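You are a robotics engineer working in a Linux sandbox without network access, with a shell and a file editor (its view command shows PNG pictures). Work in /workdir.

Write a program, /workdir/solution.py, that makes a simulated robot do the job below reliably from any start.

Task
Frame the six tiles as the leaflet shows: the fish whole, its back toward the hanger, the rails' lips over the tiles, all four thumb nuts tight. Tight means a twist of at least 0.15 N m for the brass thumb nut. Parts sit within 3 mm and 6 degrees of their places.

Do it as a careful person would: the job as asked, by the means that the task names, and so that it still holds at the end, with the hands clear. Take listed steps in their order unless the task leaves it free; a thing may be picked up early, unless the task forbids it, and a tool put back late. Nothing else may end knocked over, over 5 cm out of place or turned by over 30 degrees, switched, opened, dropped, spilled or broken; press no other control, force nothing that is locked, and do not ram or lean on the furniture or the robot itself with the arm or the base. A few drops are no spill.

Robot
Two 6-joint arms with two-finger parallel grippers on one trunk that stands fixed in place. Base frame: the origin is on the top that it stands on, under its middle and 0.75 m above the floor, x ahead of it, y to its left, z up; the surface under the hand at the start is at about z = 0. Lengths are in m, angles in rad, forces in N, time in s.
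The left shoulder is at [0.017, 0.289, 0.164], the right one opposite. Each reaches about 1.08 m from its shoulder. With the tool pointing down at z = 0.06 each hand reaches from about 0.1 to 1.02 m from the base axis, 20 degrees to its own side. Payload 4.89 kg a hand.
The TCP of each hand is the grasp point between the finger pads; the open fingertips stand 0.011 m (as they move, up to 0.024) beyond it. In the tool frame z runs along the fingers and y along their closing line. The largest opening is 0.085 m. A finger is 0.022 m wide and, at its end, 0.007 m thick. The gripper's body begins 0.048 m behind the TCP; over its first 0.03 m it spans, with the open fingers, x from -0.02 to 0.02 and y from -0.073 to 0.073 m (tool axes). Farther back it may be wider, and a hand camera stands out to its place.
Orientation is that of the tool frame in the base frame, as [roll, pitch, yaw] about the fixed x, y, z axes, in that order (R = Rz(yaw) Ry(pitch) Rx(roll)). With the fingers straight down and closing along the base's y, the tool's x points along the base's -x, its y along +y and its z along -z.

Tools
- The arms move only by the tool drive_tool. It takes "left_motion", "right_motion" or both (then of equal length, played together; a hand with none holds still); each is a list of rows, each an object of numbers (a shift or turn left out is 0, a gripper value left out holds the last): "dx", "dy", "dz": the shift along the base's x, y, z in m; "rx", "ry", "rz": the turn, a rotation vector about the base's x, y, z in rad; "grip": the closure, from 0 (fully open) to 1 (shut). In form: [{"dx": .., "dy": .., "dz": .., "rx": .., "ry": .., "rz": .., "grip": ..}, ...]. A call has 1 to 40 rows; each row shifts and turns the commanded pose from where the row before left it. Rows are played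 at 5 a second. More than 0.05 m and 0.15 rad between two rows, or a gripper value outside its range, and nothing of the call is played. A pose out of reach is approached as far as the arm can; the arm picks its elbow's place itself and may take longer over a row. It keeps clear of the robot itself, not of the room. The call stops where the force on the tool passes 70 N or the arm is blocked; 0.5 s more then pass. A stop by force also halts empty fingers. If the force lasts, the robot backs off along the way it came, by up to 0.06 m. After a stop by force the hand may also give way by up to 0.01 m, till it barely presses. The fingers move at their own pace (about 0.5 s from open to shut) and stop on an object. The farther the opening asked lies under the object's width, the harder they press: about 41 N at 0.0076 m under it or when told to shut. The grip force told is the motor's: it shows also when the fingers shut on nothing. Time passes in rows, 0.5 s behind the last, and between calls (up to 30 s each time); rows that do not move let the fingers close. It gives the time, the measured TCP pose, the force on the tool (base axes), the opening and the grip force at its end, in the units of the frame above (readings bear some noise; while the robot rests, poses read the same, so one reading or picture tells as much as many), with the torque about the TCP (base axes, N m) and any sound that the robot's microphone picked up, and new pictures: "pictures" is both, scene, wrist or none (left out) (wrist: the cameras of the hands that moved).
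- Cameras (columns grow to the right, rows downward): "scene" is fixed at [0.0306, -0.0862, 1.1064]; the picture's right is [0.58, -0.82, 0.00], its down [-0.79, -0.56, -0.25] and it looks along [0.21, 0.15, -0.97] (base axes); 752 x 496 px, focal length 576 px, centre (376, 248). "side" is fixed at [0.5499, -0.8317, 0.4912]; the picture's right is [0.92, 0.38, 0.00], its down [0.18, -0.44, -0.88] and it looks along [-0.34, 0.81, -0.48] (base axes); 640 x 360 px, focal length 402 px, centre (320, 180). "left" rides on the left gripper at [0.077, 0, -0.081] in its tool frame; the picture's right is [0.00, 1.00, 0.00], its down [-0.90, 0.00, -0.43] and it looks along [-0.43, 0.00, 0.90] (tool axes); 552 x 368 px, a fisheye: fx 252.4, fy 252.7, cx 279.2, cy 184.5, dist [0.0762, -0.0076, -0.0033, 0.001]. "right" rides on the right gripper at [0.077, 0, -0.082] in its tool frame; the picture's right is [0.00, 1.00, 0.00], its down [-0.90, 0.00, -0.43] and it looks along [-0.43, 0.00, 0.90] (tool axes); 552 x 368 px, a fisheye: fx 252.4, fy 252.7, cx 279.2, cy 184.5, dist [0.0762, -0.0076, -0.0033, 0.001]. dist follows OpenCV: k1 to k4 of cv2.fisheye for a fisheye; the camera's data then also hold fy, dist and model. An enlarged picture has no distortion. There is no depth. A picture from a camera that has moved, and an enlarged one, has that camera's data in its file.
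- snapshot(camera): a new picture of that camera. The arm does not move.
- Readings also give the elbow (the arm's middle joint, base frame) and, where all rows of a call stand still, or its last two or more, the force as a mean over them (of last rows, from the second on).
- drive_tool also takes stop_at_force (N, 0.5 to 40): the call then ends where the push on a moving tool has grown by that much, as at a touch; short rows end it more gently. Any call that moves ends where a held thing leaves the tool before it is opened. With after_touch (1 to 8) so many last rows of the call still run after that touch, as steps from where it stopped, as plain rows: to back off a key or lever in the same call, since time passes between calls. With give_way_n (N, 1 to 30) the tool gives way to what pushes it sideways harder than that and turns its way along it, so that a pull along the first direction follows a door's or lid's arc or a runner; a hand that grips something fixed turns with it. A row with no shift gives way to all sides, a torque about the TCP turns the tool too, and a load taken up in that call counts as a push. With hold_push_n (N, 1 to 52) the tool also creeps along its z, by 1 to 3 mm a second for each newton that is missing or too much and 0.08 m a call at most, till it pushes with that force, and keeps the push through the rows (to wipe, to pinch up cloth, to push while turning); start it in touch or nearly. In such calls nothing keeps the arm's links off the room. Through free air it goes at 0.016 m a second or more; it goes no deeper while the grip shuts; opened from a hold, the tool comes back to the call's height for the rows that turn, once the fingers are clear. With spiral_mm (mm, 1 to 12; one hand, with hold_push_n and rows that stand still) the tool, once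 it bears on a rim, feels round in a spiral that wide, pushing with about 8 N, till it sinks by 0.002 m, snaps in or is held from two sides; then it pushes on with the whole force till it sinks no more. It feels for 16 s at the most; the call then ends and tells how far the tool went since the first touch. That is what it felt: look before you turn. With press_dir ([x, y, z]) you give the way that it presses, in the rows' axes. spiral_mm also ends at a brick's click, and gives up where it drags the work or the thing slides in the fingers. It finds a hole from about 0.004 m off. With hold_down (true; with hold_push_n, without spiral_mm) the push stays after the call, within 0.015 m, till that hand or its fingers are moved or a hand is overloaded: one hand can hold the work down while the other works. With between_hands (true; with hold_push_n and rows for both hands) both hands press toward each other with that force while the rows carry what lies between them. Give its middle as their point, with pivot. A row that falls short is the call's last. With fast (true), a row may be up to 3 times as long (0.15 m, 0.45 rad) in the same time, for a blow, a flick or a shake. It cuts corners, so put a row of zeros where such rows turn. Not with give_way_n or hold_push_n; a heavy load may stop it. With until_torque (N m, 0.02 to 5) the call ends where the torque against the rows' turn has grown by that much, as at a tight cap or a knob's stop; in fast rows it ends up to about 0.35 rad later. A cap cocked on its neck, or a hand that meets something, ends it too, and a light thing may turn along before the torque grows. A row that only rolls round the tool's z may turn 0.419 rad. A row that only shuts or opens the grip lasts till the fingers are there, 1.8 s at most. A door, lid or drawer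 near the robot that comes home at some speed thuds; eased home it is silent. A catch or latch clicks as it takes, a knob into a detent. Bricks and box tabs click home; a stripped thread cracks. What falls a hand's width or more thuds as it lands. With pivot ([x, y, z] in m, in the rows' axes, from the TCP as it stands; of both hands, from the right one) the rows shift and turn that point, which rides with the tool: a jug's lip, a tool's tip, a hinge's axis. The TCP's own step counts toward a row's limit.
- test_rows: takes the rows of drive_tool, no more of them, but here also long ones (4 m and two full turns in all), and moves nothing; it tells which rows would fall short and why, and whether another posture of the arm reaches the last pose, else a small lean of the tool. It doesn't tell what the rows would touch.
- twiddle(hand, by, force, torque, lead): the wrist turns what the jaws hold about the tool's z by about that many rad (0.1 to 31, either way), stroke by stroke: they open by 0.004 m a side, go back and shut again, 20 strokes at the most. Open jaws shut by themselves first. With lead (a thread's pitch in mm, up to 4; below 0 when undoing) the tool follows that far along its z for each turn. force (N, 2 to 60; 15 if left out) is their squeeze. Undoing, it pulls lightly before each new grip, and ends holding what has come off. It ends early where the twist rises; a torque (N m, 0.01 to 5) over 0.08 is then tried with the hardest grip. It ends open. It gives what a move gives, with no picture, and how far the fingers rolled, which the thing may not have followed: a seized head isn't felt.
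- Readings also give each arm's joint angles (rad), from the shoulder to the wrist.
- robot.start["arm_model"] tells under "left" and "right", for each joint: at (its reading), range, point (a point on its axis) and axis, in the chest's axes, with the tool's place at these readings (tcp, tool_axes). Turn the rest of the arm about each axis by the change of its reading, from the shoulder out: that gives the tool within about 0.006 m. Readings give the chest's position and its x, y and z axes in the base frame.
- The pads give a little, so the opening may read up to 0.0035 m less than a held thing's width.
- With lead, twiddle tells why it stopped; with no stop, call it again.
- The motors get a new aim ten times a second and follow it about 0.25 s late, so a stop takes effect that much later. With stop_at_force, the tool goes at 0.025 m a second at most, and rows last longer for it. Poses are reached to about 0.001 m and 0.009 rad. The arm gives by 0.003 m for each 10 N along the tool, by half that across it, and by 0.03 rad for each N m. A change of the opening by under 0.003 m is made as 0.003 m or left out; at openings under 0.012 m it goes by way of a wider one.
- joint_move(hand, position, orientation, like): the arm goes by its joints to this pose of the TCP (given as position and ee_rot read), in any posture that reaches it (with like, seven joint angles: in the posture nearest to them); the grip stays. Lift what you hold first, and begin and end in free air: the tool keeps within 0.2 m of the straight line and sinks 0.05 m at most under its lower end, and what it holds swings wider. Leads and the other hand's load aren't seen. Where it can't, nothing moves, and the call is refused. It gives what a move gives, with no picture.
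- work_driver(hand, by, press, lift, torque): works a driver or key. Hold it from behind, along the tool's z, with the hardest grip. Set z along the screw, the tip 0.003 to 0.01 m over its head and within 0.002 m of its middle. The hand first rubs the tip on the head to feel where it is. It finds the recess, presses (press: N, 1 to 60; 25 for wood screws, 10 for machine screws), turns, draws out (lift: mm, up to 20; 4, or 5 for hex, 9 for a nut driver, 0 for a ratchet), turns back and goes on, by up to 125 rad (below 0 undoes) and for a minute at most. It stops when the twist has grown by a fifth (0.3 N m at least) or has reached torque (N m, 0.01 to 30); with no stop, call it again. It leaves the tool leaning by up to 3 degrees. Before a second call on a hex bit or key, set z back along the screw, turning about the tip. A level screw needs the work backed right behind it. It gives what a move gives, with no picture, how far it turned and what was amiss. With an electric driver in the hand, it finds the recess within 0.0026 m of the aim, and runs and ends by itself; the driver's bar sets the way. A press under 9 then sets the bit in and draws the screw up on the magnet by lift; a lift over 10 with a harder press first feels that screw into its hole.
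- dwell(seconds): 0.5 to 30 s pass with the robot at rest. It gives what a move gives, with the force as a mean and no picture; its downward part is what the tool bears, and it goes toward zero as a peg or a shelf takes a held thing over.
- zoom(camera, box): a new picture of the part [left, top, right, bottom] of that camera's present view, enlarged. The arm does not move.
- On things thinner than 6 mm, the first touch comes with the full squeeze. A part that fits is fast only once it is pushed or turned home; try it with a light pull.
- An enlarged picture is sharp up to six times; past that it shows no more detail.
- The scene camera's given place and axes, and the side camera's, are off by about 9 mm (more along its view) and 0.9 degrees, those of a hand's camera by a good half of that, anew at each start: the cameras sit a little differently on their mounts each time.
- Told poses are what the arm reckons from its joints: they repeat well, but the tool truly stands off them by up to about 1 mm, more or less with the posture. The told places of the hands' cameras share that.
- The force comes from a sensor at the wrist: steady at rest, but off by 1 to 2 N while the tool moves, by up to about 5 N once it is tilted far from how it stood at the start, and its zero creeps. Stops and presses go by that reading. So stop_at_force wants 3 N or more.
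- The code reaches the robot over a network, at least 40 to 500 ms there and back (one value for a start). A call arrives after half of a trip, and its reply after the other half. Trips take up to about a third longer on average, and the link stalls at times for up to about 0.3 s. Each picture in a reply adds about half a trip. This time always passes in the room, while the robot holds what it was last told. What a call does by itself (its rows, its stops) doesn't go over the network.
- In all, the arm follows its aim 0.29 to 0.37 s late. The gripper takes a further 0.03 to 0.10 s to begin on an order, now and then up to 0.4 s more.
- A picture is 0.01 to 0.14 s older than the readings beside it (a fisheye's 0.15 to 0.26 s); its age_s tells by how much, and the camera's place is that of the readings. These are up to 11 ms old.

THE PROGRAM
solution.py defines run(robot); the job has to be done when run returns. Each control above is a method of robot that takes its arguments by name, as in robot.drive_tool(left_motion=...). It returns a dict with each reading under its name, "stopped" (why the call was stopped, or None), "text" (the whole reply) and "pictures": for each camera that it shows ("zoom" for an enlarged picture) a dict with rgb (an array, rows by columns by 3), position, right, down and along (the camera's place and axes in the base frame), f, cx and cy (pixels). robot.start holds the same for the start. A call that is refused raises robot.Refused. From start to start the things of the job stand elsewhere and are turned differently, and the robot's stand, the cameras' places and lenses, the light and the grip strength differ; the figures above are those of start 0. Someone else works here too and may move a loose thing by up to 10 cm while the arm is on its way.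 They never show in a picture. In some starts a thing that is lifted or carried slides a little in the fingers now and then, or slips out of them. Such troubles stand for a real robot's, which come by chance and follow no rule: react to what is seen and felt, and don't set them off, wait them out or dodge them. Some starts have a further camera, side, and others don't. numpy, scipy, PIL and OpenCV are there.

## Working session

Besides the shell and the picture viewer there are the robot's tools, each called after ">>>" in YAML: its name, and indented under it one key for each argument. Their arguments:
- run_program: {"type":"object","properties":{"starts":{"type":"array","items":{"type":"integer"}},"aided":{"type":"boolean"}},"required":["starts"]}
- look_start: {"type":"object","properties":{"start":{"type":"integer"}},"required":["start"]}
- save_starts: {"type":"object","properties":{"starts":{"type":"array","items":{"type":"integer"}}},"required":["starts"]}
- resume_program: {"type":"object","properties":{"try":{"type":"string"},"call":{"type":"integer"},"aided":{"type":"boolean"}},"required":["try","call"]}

Start 0 reads:
clock: 0.0
left_position: [0.5489, 0.1182, 0.3033]
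left_ee_rot: [3.141, -0.002, 3.141]
left_ft_force: [0.0, 0.0, 0.0]
left_moment: [0.0, 0.0, 0.0]
left_finger_gap: 0.0851
left_finger_force: 0.1
left_joint angles: [0.318, 0.162, 0.0, 1.506, 1.667, 1.571, 0.318]
left_elbow: [0.1231, 0.3921, 0.5829]
right_position: [0.4855, -0.2817, 0.2957]
right_ee_rot: [-3.142, 0.0, 3.141]
right_ft_force: [0.0, 0.0, 0.0]
right_moment: [0.0, 0.0, 0.0]
right_finger_gap: 0.0851
right_finger_force: 0.0
right_joint angles: [0.01, -0.148, 0.0, 1.838, 1.689, 1.571, 0.01]
right_elbow: [-0.0029, -0.4141, 0.584]
chest position: [0.0001, -0.0001, 0.164]
chest axes: [[1.0, 0.0, 0.0], [0.0, 1.0, 0.0], [0.0, 0.0, 1.0]]
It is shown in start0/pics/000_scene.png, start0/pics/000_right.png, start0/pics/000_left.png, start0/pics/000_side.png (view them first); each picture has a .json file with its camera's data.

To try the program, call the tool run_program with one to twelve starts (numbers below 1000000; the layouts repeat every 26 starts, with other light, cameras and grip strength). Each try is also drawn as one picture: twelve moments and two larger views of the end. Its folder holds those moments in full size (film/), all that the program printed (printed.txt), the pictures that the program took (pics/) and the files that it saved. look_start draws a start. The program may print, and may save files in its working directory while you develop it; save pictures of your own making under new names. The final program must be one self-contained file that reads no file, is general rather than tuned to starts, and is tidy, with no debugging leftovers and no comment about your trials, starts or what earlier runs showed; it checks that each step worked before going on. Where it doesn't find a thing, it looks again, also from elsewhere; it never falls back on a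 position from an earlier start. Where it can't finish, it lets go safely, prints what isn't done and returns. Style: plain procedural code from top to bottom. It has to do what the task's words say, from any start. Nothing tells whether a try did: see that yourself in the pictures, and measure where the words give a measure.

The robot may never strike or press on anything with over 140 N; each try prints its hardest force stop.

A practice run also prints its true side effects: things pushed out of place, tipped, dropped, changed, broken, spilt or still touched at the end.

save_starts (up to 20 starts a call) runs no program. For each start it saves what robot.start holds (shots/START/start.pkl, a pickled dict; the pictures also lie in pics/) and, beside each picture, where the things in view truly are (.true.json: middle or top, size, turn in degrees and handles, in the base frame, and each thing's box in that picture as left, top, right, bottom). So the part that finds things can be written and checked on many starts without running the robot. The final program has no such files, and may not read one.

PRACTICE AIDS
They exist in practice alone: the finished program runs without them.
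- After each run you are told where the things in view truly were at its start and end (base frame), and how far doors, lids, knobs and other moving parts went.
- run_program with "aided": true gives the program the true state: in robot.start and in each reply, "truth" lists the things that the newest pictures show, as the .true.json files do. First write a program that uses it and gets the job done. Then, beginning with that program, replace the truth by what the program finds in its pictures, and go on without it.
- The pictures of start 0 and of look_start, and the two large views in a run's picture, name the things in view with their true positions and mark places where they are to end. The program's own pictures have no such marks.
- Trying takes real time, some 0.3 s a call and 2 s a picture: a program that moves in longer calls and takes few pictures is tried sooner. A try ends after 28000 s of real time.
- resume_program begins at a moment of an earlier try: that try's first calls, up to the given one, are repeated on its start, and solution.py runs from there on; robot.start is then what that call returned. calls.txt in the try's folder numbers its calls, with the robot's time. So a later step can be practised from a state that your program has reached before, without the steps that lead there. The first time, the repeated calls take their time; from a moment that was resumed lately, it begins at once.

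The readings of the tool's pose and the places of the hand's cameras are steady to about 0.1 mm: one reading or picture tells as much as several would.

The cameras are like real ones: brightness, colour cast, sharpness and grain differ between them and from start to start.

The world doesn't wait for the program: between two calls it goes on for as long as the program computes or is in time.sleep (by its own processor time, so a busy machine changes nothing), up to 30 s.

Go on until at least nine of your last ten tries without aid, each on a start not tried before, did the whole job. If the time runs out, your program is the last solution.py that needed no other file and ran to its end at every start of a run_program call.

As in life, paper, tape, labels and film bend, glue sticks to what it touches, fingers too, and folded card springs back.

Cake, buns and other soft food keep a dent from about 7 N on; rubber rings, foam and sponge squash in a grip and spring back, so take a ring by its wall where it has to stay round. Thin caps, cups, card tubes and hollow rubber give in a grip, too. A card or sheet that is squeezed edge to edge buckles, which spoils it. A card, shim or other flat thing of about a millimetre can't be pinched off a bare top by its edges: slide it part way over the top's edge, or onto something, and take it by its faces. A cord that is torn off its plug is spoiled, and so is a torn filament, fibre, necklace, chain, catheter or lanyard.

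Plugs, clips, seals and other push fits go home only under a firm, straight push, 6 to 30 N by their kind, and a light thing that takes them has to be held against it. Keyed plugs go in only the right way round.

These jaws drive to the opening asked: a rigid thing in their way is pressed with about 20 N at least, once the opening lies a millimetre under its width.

```bash
cd /workdir; ls -laR . | head -50; for f in start0/pics/*.json; do echo $f; cat $f; echo; done; nproc; free -g; python3 -c "import cv2, numpy, scipy; print(cv2.__version__, numpy.__version__, scipy.__version__)"
```

```text
.:
total 16
drwxr-xr-x  4 agent agent 4096 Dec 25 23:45 .
drwxr-xr-x 22 root  root  4096 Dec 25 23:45 ..
drwxr-xr-x  2 agent agent 4096 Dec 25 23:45 pics
drwxr-xr-x  3 agent agent 4096 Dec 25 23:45 start0

./pics:
total 8
drwxr-xr-x 2 agent agent 4096 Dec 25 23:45 .
drwxr-xr-x 4 agent agent 4096 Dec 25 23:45 ..

./start0:
total 12
drwxr-xr-x 3 agent agent 4096 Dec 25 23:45 .
drwxr-xr-x 4 agent agent 4096 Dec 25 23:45 ..
drwxr-xr-x 2 agent agent 4096 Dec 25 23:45 pics

./start0/pics:
total 1544
drwxr-xr-x 2 agent agent   4096 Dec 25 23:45 .
drwxr-xr-x 3 agent agent   4096 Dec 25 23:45 ..
-rw-r--r-- 1 agent agent    269 Jan  1  1970 000_left.json
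-rw-r--r-- 1 agent agent 300673 Jan  1  1970 000_left.png
-rw-r--r-- 1 agent agent    274 Jan  1  1970 000_right.json
-rw-r--r-- 1 agent agent 308784 Jan  1  1970 000_right.png
-rw-r--r-- 1 agent agent    199 Jan  1  1970 000_scene.json
-rw-r--r-- 1 agent agent 559890 Jan  1  1970 000_scene.png
-rw-r--r-- 1 agent agent    197 Jan  1  1970 000_side.json
-rw-r--r-- 1 agent agent 380422 Jan  1  1970 000_side.png
start0/pics/000_left.json
{"position": [0.4727, 0.119, 0.3852], "right": [0.0003, 1.0, -0.0006], "down": [0.9036, -0.0, 0.4283], "along": [0.4283, -0.0007, -0.9036], "f": 252.4, "cx": 279.2, "cy": 184.5, "fy": 252.7, "dist": [0.0762, -0.0076, -0.0033, 0.001], "model": "fisheye", "age_s": 0.169}
start0/pics/000_right.json
{"position": [0.4081, -0.2815, 0.3777], "right": [0.0009, 1.0, -0.0004], "down": [0.9033, -0.0007, 0.4289], "along": [0.4289, -0.0006, -0.9033], "f": 252.4, "cx": 279.2, "cy": 184.5, "fy": 252.7, "dist": [0.0762, -0.0076, -0.0033, 0.001], "model": "fisheye", "age_s": 0.188}
start0/pics/000_scene.json
{"position": [0.0306, -0.0862, 1.1064], "right": [0.5761, -0.8174, 0.0], "down": [-0.7905, -0.5572, -0.2543], "along": [0.2078, 0.1465, -0.9671], "f": 576.1, "cx": 376.0, "cy": 248.0, "age_s": 0.085}
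start0/pics/000_side.json
{"position": [0.5499, -0.8317, 0.4912], "right": [0.9232, 0.3842, 0.0], "down": [0.184, -0.4421, -0.8779], "along": [-0.3373, 0.8105, -0.4789], "f": 402.4, "cx": 320.0, "cy": 180.0, "age_s": 0.095}
2
               total        used        free      shared  buff/cache   available
Mem:               3           0           3           0           0           3
Swap:              0           0           0
4.12.0 2.3.5 1.16.1
```

View /workdir/start0/pics/000_scene.png

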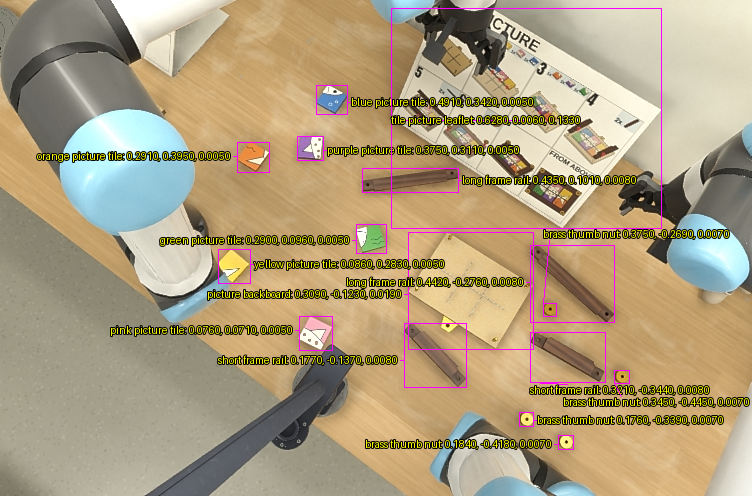

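View /workdir/start0/pics/000_right.png

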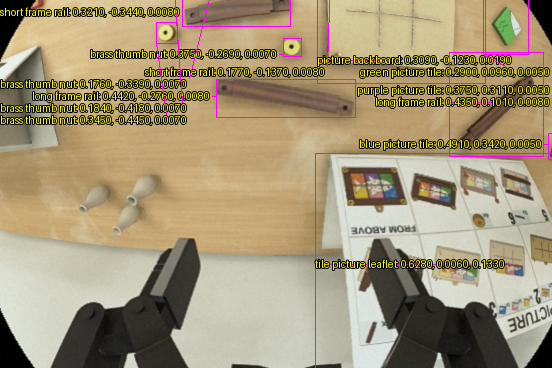

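View /workdir/start0/pics/000_left.png

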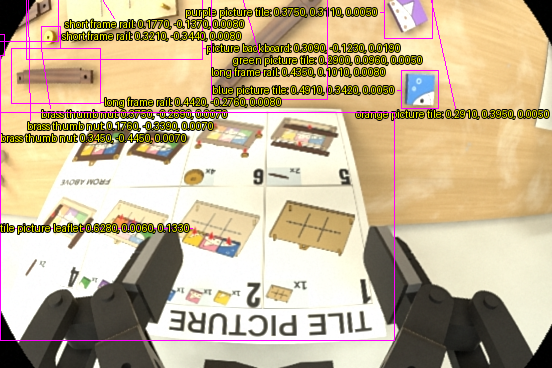

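View /workdir/start0/pics/000_side.png

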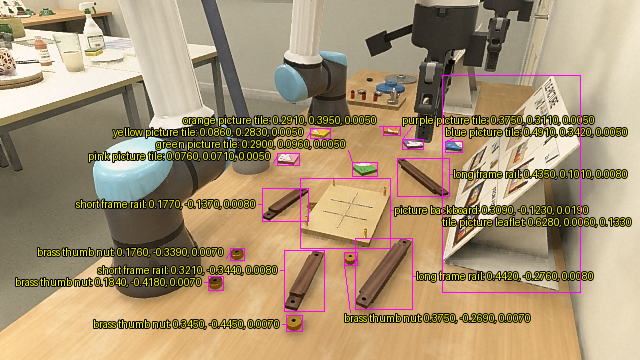

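>>> save_starts:
  starts: [0,1,2,3,4,5,6,7,8,9,10,11,12,13,14,15,16,17,18,19]

```text
shots/0: start.pkl, pics/000_scene.true.json, pics/000_right.true.json, pics/000_left.true.json, pics/000_side.true.json
shots/1: start.pkl, pics/000_scene.true.json, pics/000_right.true.json, pics/000_left.true.json, pics/000_side.true.json
shots/2: start.pkl, pics/000_scene.true.json, pics/000_right.true.json, pics/000_left.true.json, pics/000_side.true.json
shots/3: start.pkl, pics/000_scene.true.json, pics/000_right.true.json, pics/000_left.true.json, pics/000_side.true.json
shots/4: start.pkl, pics/000_scene.true.json, pics/000_right.true.json, pics/000_left.true.json, pics/000_side.true.json
shots/5: start.pkl, pics/000_scene.true.json, pics/000_right.true.json, pics/000_left.true.json, pics/000_side.true.json
shots/6: start.pkl, pics/000_scene.true.json, pics/000_right.true.json, pics/000_left.true.json, pics/000_side.true.json
shots/7: start.pkl, pics/000_scene.true.json, pics/000_right.true.json, pics/000_left.true.json, pics/000_side.true.json
shots/8: start.pkl, pics/000_scene.true.json, pics/000_right.true.json, pics/000_left.true.json, pics/000_side.true.json
shots/9: start.pkl, pics/000_scene.true.json, pics/000_right.true.json, pics/000_left.true.json, pics/000_side.true.json
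shots/10: start.pkl, pics/000_scene.true.json, pics/000_right.true.json, pics/000_left.true.json, pics/000_side.true.json
shots/11: start.pkl, pics/000_scene.true.json, pics/000_right.true.json, pics/000_left.true.json, pics/000_side.true.json
shots/12: start.pkl, pics/000_scene.true.json, pics/000_right.true.json, pics/000_left.true.json, pics/000_side.true.json
shots/13: start.pkl, pics/000_scene.true.json, pics/000_right.true.json, pics/000_left.true.json, pics/000_side.true.json
shots/14: start.pkl, pics/000_scene.true.json, pics/000_right.true.json, pics/000_left.true.json, pics/000_side.true.json
shots/15: start.pkl, pics/000_scene.true.json, pics/000_right.true.json, pics/000_left.true.json, pics/000_side.true.json
shots/16: start.pkl, pics/000_scene.true.json, pics/000_right.true.json, pics/000_left.true.json, pics/000_side.true.json
shots/17: start.pkl, pics/000_scene.true.json, pics/000_right.true.json, pics/000_left.true.json, pics/000_side.true.json
shots/18: start.pkl, pics/000_scene.true.json, pics/000_right.true.json, pics/000_left.true.json, pics/000_side.true.json
shots/19: start.pkl, pics/000_scene.true.json, pics/000_right.true.json, pics/000_left.true.json, pics/000_side.true.json
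```

>>> save_starts:
  starts: [20,21,22,23,24,25]

```text
shots/20: start.pkl, pics/000_scene.true.json, pics/000_right.true.json, pics/000_left.true.json, pics/000_side.true.json
shots/21: start.pkl, pics/000_scene.true.json, pics/000_right.true.json, pics/000_left.true.json, pics/000_side.true.json
shots/22: start.pkl, pics/000_scene.true.json, pics/000_right.true.json, pics/000_left.true.json, pics/000_side.true.json
shots/23: start.pkl, pics/000_scene.true.json, pics/000_right.true.json, pics/000_left.true.json, pics/000_side.true.json
shots/24: start.pkl, pics/000_scene.true.json, pics/000_right.true.json, pics/000_left.true.json, pics/000_side.true.json
shots/25: start.pkl, pics/000_scene.true.json, pics/000_right.true.json, pics/000_left.true.json, pics/000_side.true.json
```

```bash
cd /workdir; ls shots/0/pics; cat shots/0/pics/000_scene.true.json; echo; python3 -c "
import pickle
d=pickle.load(open('shots/0/start.pkl','rb'))
for k,v in d.items():
    if k=='pictures':
        for c,p in v.items():
            print(c,{a:(b if a!='rgb' else b.shape) for a,b in p.items()})
    else: print(k,repr(v))
"
```

```text
000_left.json
000_left.png
000_left.true.json
000_right.json
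000_right.png
000_right.true.json
000_scene.json
000_scene.png
000_scene.true.json
000_side.json
000_side.png
000_side.true.json
{"time_s": 0.0, "things": [{"name": "picture backboard", "centre": [0.309, -0.123, 0.019], "size": [0.196, 0.167, 0.037], "yaw": 92.0, "tilt": 0, "foot_top_z": [0.0, 0.037], "box": [408, 232, 533, 349]}, {"name": "blue picture tile", "centre": [0.491, 0.342, 0.005], "size": [0.048, 0.048, 0.01], "yaw": 95.0, "tilt": 0, "foot_top_z": [0.0, 0.01], "box": [316, 85, 347, 114]}, {"name": "pink picture tile", "centre": [0.076, 0.071, 0.005], "size": [0.048, 0.048, 0.01], "yaw": -81.0, "tilt": 0, "foot_top_z": [0.0, 0.01], "box": [299, 316, 332, 350]}, {"name": "yellow picture tile", "centre": [0.086, 0.283, 0.005], "size": [0.048, 0.048, 0.01], "yaw": -94.0, "tilt": 0, "foot_top_z": [0.0, 0.01], "box": [218, 249, 250, 283]}, {"name": "green picture tile", "centre": [0.29, 0.096, 0.005], "size": [0.048, 0.048, 0.01], "yaw": 52.0, "tilt": 0, "foot_top_z": [0.0, 0.01], "box": [356, 224, 386, 253]}, {"name": "purple picture tile", "centre": [0.375, 0.311, 0.005], "size": [0.048, 0.048, 0.01], "yaw": -148.0, "tilt": 0, "foot_top_z": [0.0, 0.01], "box": [297, 136, 323, 160]}, {"name": "orange picture tile", "centre": [0.291, 0.395, 0.005], "size": [0.048, 0.048, 0.01], "yaw": -176.0, "tilt": 0, "foot_top_z": [0.0, 0.01], "box": [237, 142, 269, 172]}, {"name": "short frame rail", "centre": [0.177, -0.137, 0.008], "size": [0.145, 0.026, 0.015], "yaw": -101.0, "tilt": 0, "foot_top_z": [0.0, 0.015], "box": [404, 323, 466, 387]}, {"name": "long frame rail", "centre": [0.435, 0.101, 0.008], "size": [0.196, 0.026, 0.015], "yaw": 134.0, "tilt": 0, "foot_top_z": [0.0, 0.015], "box": [362, 168, 458, 192]}, {"name": "short frame rail", "centre": [0.321, -0.344, 0.008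], "size": [0.145, 0.026, 0.015], "yaw": -85.0, "tilt": 0, "foot_top_z": [0.0, 0.015], "box": [530, 332, 605, 382]}, {"name": "long frame rail", "centre": [0.442, -0.276, 0.008], "size": [0.196, 0.026, 0.015], "yaw": 81.0, "tilt": 0, "foot_top_z": [0.0, 0.015], "box": [530, 245, 614, 322]}, {"name": "brass thumb nut", "centre": [0.375, -0.269, 0.007], "size": [0.024, 0.024, 0.014], "yaw": -59.0, "tilt": 0, "foot_top_z": [0.0, 0.014], "box": [543, 303, 556, 316]}, {"name": "brass thumb nut", "centre": [0.176, -0.339, 0.007], "size": [0.024, 0.024, 0.014], "yaw": -29.0, "tilt": 0, "foot_top_z": [0.0, 0.014], "box": [519, 412, 533, 426]}, {"name": "brass thumb nut", "centre": [0.184, -0.418, 0.007], "size": [0.024, 0.024, 0.014], "yaw": 28.0, "tilt": 0, "foot_top_z": [0.0, 0.014], "box": [558, 435, 573, 449]}, {"name": "brass thumb nut", "centre": [0.345, -0.445, 0.007], "size": [0.024, 0.024, 0.014], "yaw": -2.0, "tilt": 0, "foot_top_z": [0.0, 0.014], "box": [614, 370, 629, 383]}, {"name": "tile picture leaflet", "centre": [0.628, 0.006, 0.133], "size": [0.42, 0.193, 0.265], "yaw": -90.0, "tilt": 0, "foot_top_z": [0.0, 0.265], "box": [391, 8, 661, 228]}]}
stopped None
text 'clock: 0.0\nleft_position: [0.5489, 0.1182, 0.3033]\nleft_ee_rot: [3.141, -0.002, 3.141]\nleft_ft_force: [0.0, 0.0, 0.0]\nleft_moment: [0.0, 0.0, 0.0]\nleft_finger_gap: 0.0851\nleft_finger_force: 0.1\nleft_joint angles: [0.318, 0.162, 0.0, 1.506, 1.667, 1.571, 0.318]\nleft_elbow: [0.1231, 0.3921, 0.5829]\nright_position: [0.4855, -0.2817, 0.2957]\nright_ee_rot: [-3.142, 0.0, 3.141]\nright_ft_force: [0.0, 0.0, 0.0]\nright_moment: [0.0, 0.0, 0.0]\nright_finger_gap: 0.0851\nright_finger_force: 0.0\nright_joint angles: [0.01, -0.148, 0.0, 1.838, 1.689, 1.571, 0.01]\nright_elbow: [-0.0029, -0.4141, 0.584]\nchest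 position: [0.0001, -0.0001, 0.164]\nchest axes: [[1.0, 0.0, 0.0], [0.0, 1.0, 0.0], [0.0, 0.0, 1.0]]'
clock 0.0
left_position [0.5489, 0.1182, 0.3033]
left_ee_rot [3.141, -0.002, 3.141]
left_ft_force [0.0, 0.0, 0.0]
left_moment [0.0, 0.0, 0.0]
left_finger_gap 0.0851
left_finger_force 0.1
left_joint angles [0.318, 0.162, 0.0, 1.506, 1.667, 1.571, 0.318]
left_elbow [0.1231, 0.3921, 0.5829]
right_position [0.4855, -0.2817, 0.2957]
right_ee_rot [-3.142, 0.0, 3.141]
right_ft_force [0.0, 0.0, 0.0]
right_moment [0.0, 0.0, 0.0]
right_finger_gap 0.0851
right_finger_force 0.0
right_joint angles [0.01, -0.148, 0.0, 1.838, 1.689, 1.571, 0.01]
right_elbow [-0.0029, -0.4141, 0.584]
chest position [0.0001, -0.0001, 0.164]
chest axes [[1.0, 0.0, 0.0], [0.0, 1.0, 0.0], [0.0, 0.0, 1.0]]
scene {'position': array([ 0.0306, -0.0862,  1.1064]), 'right': array([ 0.5761, -0.8174,  0.    ]), 'down': array([-0.7905, -0.5572, -0.2543]), 'along': array([ 0.2078,  0.1465, -0.9671]), 'f': 576.1, 'cx': 376.0, 'cy': 248.0, 'age_s': 0.085, 'rgb': (496, 752, 3)}
right {'position': array([ 0.4081, -0.2815,  0.3777]), 'right': array([ 9.e-04,  1.e+00, -4.e-04]), 'down': array([ 9.033e-01, -7.000e-04,  4.289e-01]), 'along': array([ 4.289e-01, -6.000e-04, -9.033e-01]), 'f': 252.4, 'cx': 279.2, 'cy': 184.5, 'fy': 252.7, 'dist': array([ 0.0762, -0.0076, -0.0033,  0.001 ]), 'model': 'fisheye', 'age_s': 0.188, 'rgb': (368, 552, 3)}
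left {'position': array([0.4727, 0.119 , 0.3852]), 'right': array([ 3.e-04,  1.e+00, -6.e-04]), 'down': array([ 0.9036, -0.    ,  0.4283]), 'along': array([ 4.283e-01, -7.000e-04, -9.036e-01]), 'f': 252.4, 'cx': 279.2, 'cy': 184.5, 'fy': 252.7, 'dist': array([ 0.0762, -0.0076, -0.0033,  0.001 ]), 'model': 'fisheye', 'age_s': 0.169, 'rgb': (368, 552, 3)}
side {'position': array([ 0.5499, -0.8317,  0.4912]), 'right': array([0.9232, 0.3842, 0.    ]), 'down': array([ 0.184 , -0.4421, -0.8779]), 'along': array([-0.3373,  0.8105, -0.4789]), 'f': 402.4, 'cx': 320.0, 'cy': 180.0, 'age_s': 0.095, 'rgb': (360, 640, 3)}
arm_model {'left': {'at': [0.31748, 0.16214, 0.0, 1.50587, 1.66696, 1.5708, 0.31782], 'range': [[-2.96706, 2.96706], [-1.65806, 1.95477], [0.0, 0.0], [0.03491, 2.86234], [-1.15192, 4.76475], [-2.96706, 2.96706], [-3.05433, 3.05433]], 'point': [[0.06, 0.42, 0.0], [0.0169, 0.2889, 0.0], [0.0169, 0.2889, 0.0], [0.123, 0.3919, 0.4195], [0.4937, 0.2702, 0.3814], [0.454, 0.1495, 0.3814], [0.5489, 0.1183, 0.2813]], 'axis': [[0.0, 0.0, -1.0], [0.3121, 0.95, 0.0], [0.0, 0.0, 0.0], [0.3121, 0.95, 0.0], [-0.3121, -0.95, 0.0], [0.95, -0.3121, -0.001], [0.001, -0.0002, 1.0]], 'slides': [False, False, False, False, False, False, False], 'tcp': [0.5488, 0.1183, 0.1393], 'tool_axes': [[-1.0, -0.0004, 0.001], [-0.0004, 1.0, 0.0002], [-0.001, 0.0002, -1.0]]}, 'right': {'at': [0.0103, -0.14748, 0.0, 1.83731, 1.68948, 1.57062, 0.0103], 'range': [[-2.96706, 2.96706], [-1.65806, 1.95477], [0.0, 0.0], [0.03491, 2.86234], [-1.15192, 4.76475], [-2.96706, 2.96706], [-3.05433, 3.05433]], 'point': [[0.06, -0.42, 0.0], [0.0586, -0.282, 0.0], [0.0586, -0.282, 0.0], [-0.0025, -0.4136, 0.4204], [0.3867, -0.4096, 0.3739], [0.3854, -0.2827, 0.3739], [0.4853, -0.2816, 0.2738]], 'axis': [[0.0, 0.0, 1.0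], [-0.0103, 0.9999, 0.0], [0.0, 0.0, 0.0], [-0.0103, 0.9999, 0.0], [0.0103, -0.9999, 0.0], [-0.9999, -0.0103, 0.0003], [-0.0004, 0.0002, -1.0]], 'slides': [False, False, False, False, False, False, False], 'tcp': [0.4853, -0.2816, 0.1318], 'tool_axes': [[-1.0, 0.0001, 0.0004], [0.0001, 1.0, 0.0002], [-0.0004, 0.0002, -1.0]]}}
```

```bash
cd /workdir; mkdir -p tmp; cat > tmp/mont.py <<'E'
import pickle,cv2,numpy as np
ims=[pickle.load(open(f'shots/{i}/start.pkl','rb'))['pictures']['scene']['rgb'] for i in range(26)]
for k in range(0,26,6):
    s=ims[k:k+6]
    s=[cv2.putText(x.copy(),str(k+j),(5,25),0,1,(255,0,0),2) for j,x in enumerate(s)]
    while len(s)<6: s.append(np.zeros_like(ims[0]))
    m=np.vstack([np.hstack(s[0:2]),np.hstack(s[2:4]),np.hstack(s[4:6])])
    cv2.imwrite(f'tmp/m{k}.png',m[...,::-1])
E
python3 tmp/mont.py; python3 -c "
import json,pickle
for i in range(26):
    d=pickle.load(open(f'shots/{i}/start.pkl','rb'))
    T={}
    t=json.load(open(f'shots/{i}/pics/000_scene.true.json'))['things']
    print(i,list(d['pictures']),d['left_position'],d['right_position'],d['pictures']['scene']['position'],d['chest position'], len(t))
    for x in t:
        if 'back' in x['name'] or 'leaf' in x['name']: print('    ',x['name'],x['centre'],x['size'],x['yaw'])
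"
```

```text
0 ['scene', 'right', 'left', 'side'] [0.5489, 0.1182, 0.3033] [0.4855, -0.2817, 0.2957] [ 0.0306 -0.0862  1.1064] [0.0001, -0.0001, 0.164] 16
     picture backboard [0.309, -0.123, 0.019] [0.196, 0.167, 0.037] 92.0
     tile picture leaflet [0.628, 0.006, 0.133] [0.42, 0.193, 0.265] -90.0
1 ['scene', 'right', 'left', 'side'] [0.458, 0.4502, 0.2556] [0.5553, -0.0801, 0.3242] [7.0600e-02 6.0000e-04 1.0801e+00] [-0.0, 0.0, 0.164] 16
     picture backboard [0.301, 0.058, 0.019] [0.196, 0.167, 0.037] -90.0
     tile picture leaflet [0.628, 0.09, 0.133] [0.42, 0.193, 0.265] -89.0
2 ['scene', 'right', 'left', 'side'] [0.6307, 0.366, 0.2959] [0.5865, -0.1617, 0.279] [-0.0163 -0.1269  1.1527] [-0.0001, 0.0, 0.1641] 16
     picture backboard [0.234, -0.012, 0.019] [0.196, 0.167, 0.037] -178.0
     tile picture leaflet [0.619, -0.03, 0.133] [0.42, 0.193, 0.265] -90.0
3 ['scene', 'right', 'left', 'side'] [0.6095, 0.443, 0.2569] [0.5396, -0.1562, 0.3119] [ 0.0972 -0.1073  1.1731] [-0.0001, -0.0001, 0.1642] 16
     picture backboard [0.23, 0.011, 0.019] [0.196, 0.167, 0.037] -148.0
     tile picture leaflet [0.617, 0.013, 0.133] [0.42, 0.193, 0.265] -93.0
4 ['scene', 'right', 'left', 'side'] [0.5734, 0.3494, 0.3267] [0.629, -0.2803, 0.3201] [0.3259 0.1138 1.1245] [-0.0, -0.0, 0.1638] 16
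     picture backboard [0.266, 0.02, 0.019] [0.196, 0.167, 0.037] -90.0
5 ['scene', 'right', 'left', 'side'] [0.5498, 0.1089, 0.3017] [0.6552, -0.3628, 0.3203] [ 0.5154 -0.2492  1.1075] [-0.0001, -0.0001, 0.164] 16
     picture backboard [0.294, -0.039, 0.019] [0.196, 0.167, 0.037] -83.0
     tile picture leaflet [0.622, -0.094, 0.133] [0.42, 0.193, 0.265] -89.0
6 ['scene', 'right', 'left', 'side'] [0.5793, 0.1741, 0.2462] [0.5179, -0.3857, 0.2518] [ 0.0182 -0.0035  1.1479] [0.0, -0.0001, 0.164] 16
     picture backboard [0.315, 0.028, 0.019] [0.196, 0.167, 0.037] -96.0
     tile picture leaflet [0.614, -0.017, 0.133] [0.42, 0.193, 0.265] -91.0
7 ['scene', 'right', 'left', 'side'] [0.5658, 0.2048, 0.2843] [0.5214, -0.2075, 0.2976] [-0.0046  0.0507  1.1501] [0.0001, -0.0002, 0.1638] 16
     picture backboard [0.189, -0.015, 0.019] [0.196, 0.167, 0.037] -149.0
     tile picture leaflet [0.556, -0.031, 0.133] [0.42, 0.193, 0.265] -93.0
8 ['scene', 'right', 'left', 'side'] [0.382, -0.067, 0.2874] [0.3799, -0.5218, 0.3359] [ 0.01   -0.3565  1.0895] [-0.0, -0.0001, 0.1641] 16
     picture backboard [0.197, -0.162, 0.019] [0.196, 0.167, 0.037] -145.0
     tile picture leaflet [0.625, -0.134, 0.133] [0.42, 0.193, 0.265] -90.0
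9 ['scene', 'right', 'left', 'side'] [0.5579, 0.0599, 0.3239] [0.4517, -0.4999, 0.317] [-0.0072  0.0919  1.0355] [-0.0001, 0.0, 0.1642] 16
     picture backboard [0.348, -0.038, 0.019] [0.196, 0.167, 0.037] -84.0
     tile picture leaflet [0.631, -0.029, 0.133] [0.42, 0.193, 0.265] -91.0
10 ['scene', 'right', 'left', 'side'] [0.5496, 0.1124, 0.2836] [0.4994, -0.3736, 0.2817] [ 0.0818 -0.1836  1.0512] [-0.0002, -0.0, 0.1639] 16
     picture backboard [0.259, -0.028, 0.019] [0.196, 0.167, 0.037] -151.0
     tile picture leaflet [0.622, -0.045, 0.133] [0.42, 0.193, 0.265] -90.0
11 ['scene', 'right', 'left', 'side'] [0.5278, 0.1898, 0.255] [0.5169, -0.2189, 0.3311] [ 0.0331 -0.0746  1.115 ] [-0.0001, -0.0001, 0.1641] 16
     picture backboard [0.335, 0.01, 0.019] [0.196, 0.167, 0.037] -91.0
     tile picture leaflet [0.629, 0.033, 0.133] [0.42, 0.193, 0.265] -90.0
12 ['scene', 'right', 'left', 'side'] [0.5354, 0.1678, 0.333] [0.6175, -0.2971, 0.2721] [0.0583 0.0373 1.0602] [-0.0, -0.0, 0.164] 16
     picture backboard [0.275, -0.056, 0.019] [0.196, 0.167, 0.037] -91.0
     tile picture leaflet [0.569, -0.03, 0.133] [0.42, 0.193, 0.265] -90.0
13 ['scene', 'right', 'left', 'side'] [0.4728, 0.0366, 0.2984] [0.6058, -0.5069, 0.2507] [-0.0565  0.1609  1.1544] [-0.0001, 0.0002, 0.164] 16
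     picture backboard [0.316, 0.02, 0.019] [0.196, 0.167, 0.037] -90.0
14 ['scene', 'right', 'left', 'side'] [0.5584, 0.0507, 0.3276] [0.5861, -0.4477, 0.3222] [ 0.3046 -0.0359  1.1319] [0.0001, 0.0, 0.1639] 16
     picture backboard [0.309, -0.028, 0.019] [0.196, 0.167, 0.037] -91.0
     tile picture leaflet [0.62, -0.034, 0.133] [0.42, 0.193, 0.265] -89.0
15 ['scene', 'right', 'left', 'side'] [0.6178, 0.1547, 0.2771] [0.6336, -0.4311, 0.3026] [0.2083 0.1699 1.5378] [0.0, -0.0002, 0.1639] 16
     picture backboard [0.3, -0.031, 0.019] [0.196, 0.167, 0.037] -92.0
     tile picture leaflet [0.628, -0.027, 0.133] [0.42, 0.193, 0.265] -89.0
16 ['scene', 'right', 'left', 'side'] [0.6604, 0.432, 0.3173] [0.5529, -0.0965, 0.3134] [0.4931 0.2636 1.4985] [-0.0002, -0.0, 0.1637] 16
     picture backboard [0.355, 0.051, 0.019] [0.196, 0.167, 0.037] 93.0
     tile picture leaflet [0.611, 0.069, 0.133] [0.42, 0.193, 0.265] -89.0
17 ['scene', 'right', 'left', 'side'] [0.5469, 0.1245, 0.3172] [0.5411, -0.3143, 0.2996] [-0.1024 -0.0453  1.122 ] [0.0001, -0.0, 0.1639] 16
     picture backboard [0.312, -0.015, 0.019] [0.196, 0.167, 0.037] -88.0
     tile picture leaflet [0.611, -0.149, 0.133] [0.42, 0.193, 0.265] -91.0
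18 ['scene', 'right', 'left', 'side'] [0.5331, 0.1771, 0.2924] [0.59, -0.3413, 0.3121] [ 0.37   -0.3136  1.0756] [0.0, 0.0, 0.1641] 16
     picture backboard [0.277, 0.025, 0.019] [0.196, 0.167, 0.037] -87.0
     tile picture leaflet [0.572, -0.023, 0.133] [0.42, 0.193, 0.265] -91.0
19 ['scene', 'right', 'left', 'side'] [0.5829, 0.3556, 0.2945] [0.5451, -0.1322, 0.3375] [0.3968 0.0363 1.0811] [-0.0, -0.0002, 0.1638] 16
     picture backboard [0.253, 0.022, 0.019] [0.196, 0.167, 0.037] -86.0
     tile picture leaflet [0.572, 0.03, 0.133] [0.42, 0.193, 0.265] -92.0
20 ['scene', 'right', 'left', 'side'] [0.5529, 0.0924, 0.3408] [0.5363, -0.362, 0.3347] [ 0.067  -0.0918  1.1023] [0.0001, -0.0, 0.164] 16
     picture backboard [0.316, -0.03, 0.019] [0.196, 0.167, 0.037] -90.0
     tile picture leaflet [0.616, -0.057, 0.133] [0.42, 0.193, 0.265] -88.0
21 ['scene', 'right', 'left', 'side'] [0.5588, 0.2934, 0.2916] [0.5194, -0.2128, 0.347] [-0.1107 -0.0163  1.0594] [-0.0, 0.0002, 0.164] 16
     picture backboard [0.343, 0.028, 0.019] [0.196, 0.167, 0.037] -173.0
     tile picture leaflet [0.619, -0.03, 0.133] [0.42, 0.193, 0.265] -90.0
22 ['scene', 'right', 'left', 'side'] [0.6234, -0.0024, 0.2615] [0.4265, -0.429, 0.3351] [ 0.1043 -0.1841  1.0739] [-0.0001, 0.0, 0.1639] 16
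     picture backboard [0.352, -0.1, 0.019] [0.196, 0.167, 0.037] -80.0
     tile picture leaflet [0.625, -0.053, 0.133] [0.42, 0.193, 0.265] -91.0
23 ['scene', 'right', 'left', 'side'] [0.5364, 0.1658, 0.2722] [0.5112, -0.2303, 0.244] [-0.0076 -0.1218  1.116 ] [-0.0002, -0.0, 0.1641] 16
     picture backboard [0.185, 0.038, 0.019] [0.196, 0.167, 0.037] -65.0
     tile picture leaflet [0.61, -0.038, 0.133] [0.42, 0.193, 0.265] -92.0
24 ['scene', 'right', 'left', 'side'] [0.5873, 0.4138, 0.3157] [0.5517, -0.1019, 0.312] [ 0.3653 -0.0749  1.1168] [-0.0, -0.0001, 0.164] 16
     picture backboard [0.239, 0.061, 0.019] [0.196, 0.167, 0.037] 160.0
     tile picture leaflet [0.585, 0.045, 0.133] [0.42, 0.193, 0.265] -86.0
25 ['scene', 'right', 'left', 'side'] [0.5168, 0.2192, 0.3293] [0.6299, -0.1983, 0.2509] [0.0279 0.0044 1.099 ] [0.0, 0.0, 0.1641] 16
     picture backboard [0.233, 0.049, 0.019] [0.196, 0.167, 0.037] 162.0
     tile picture leaflet [0.6, 0.008, 0.133] [0.42, 0.193, 0.265] -86.0
```

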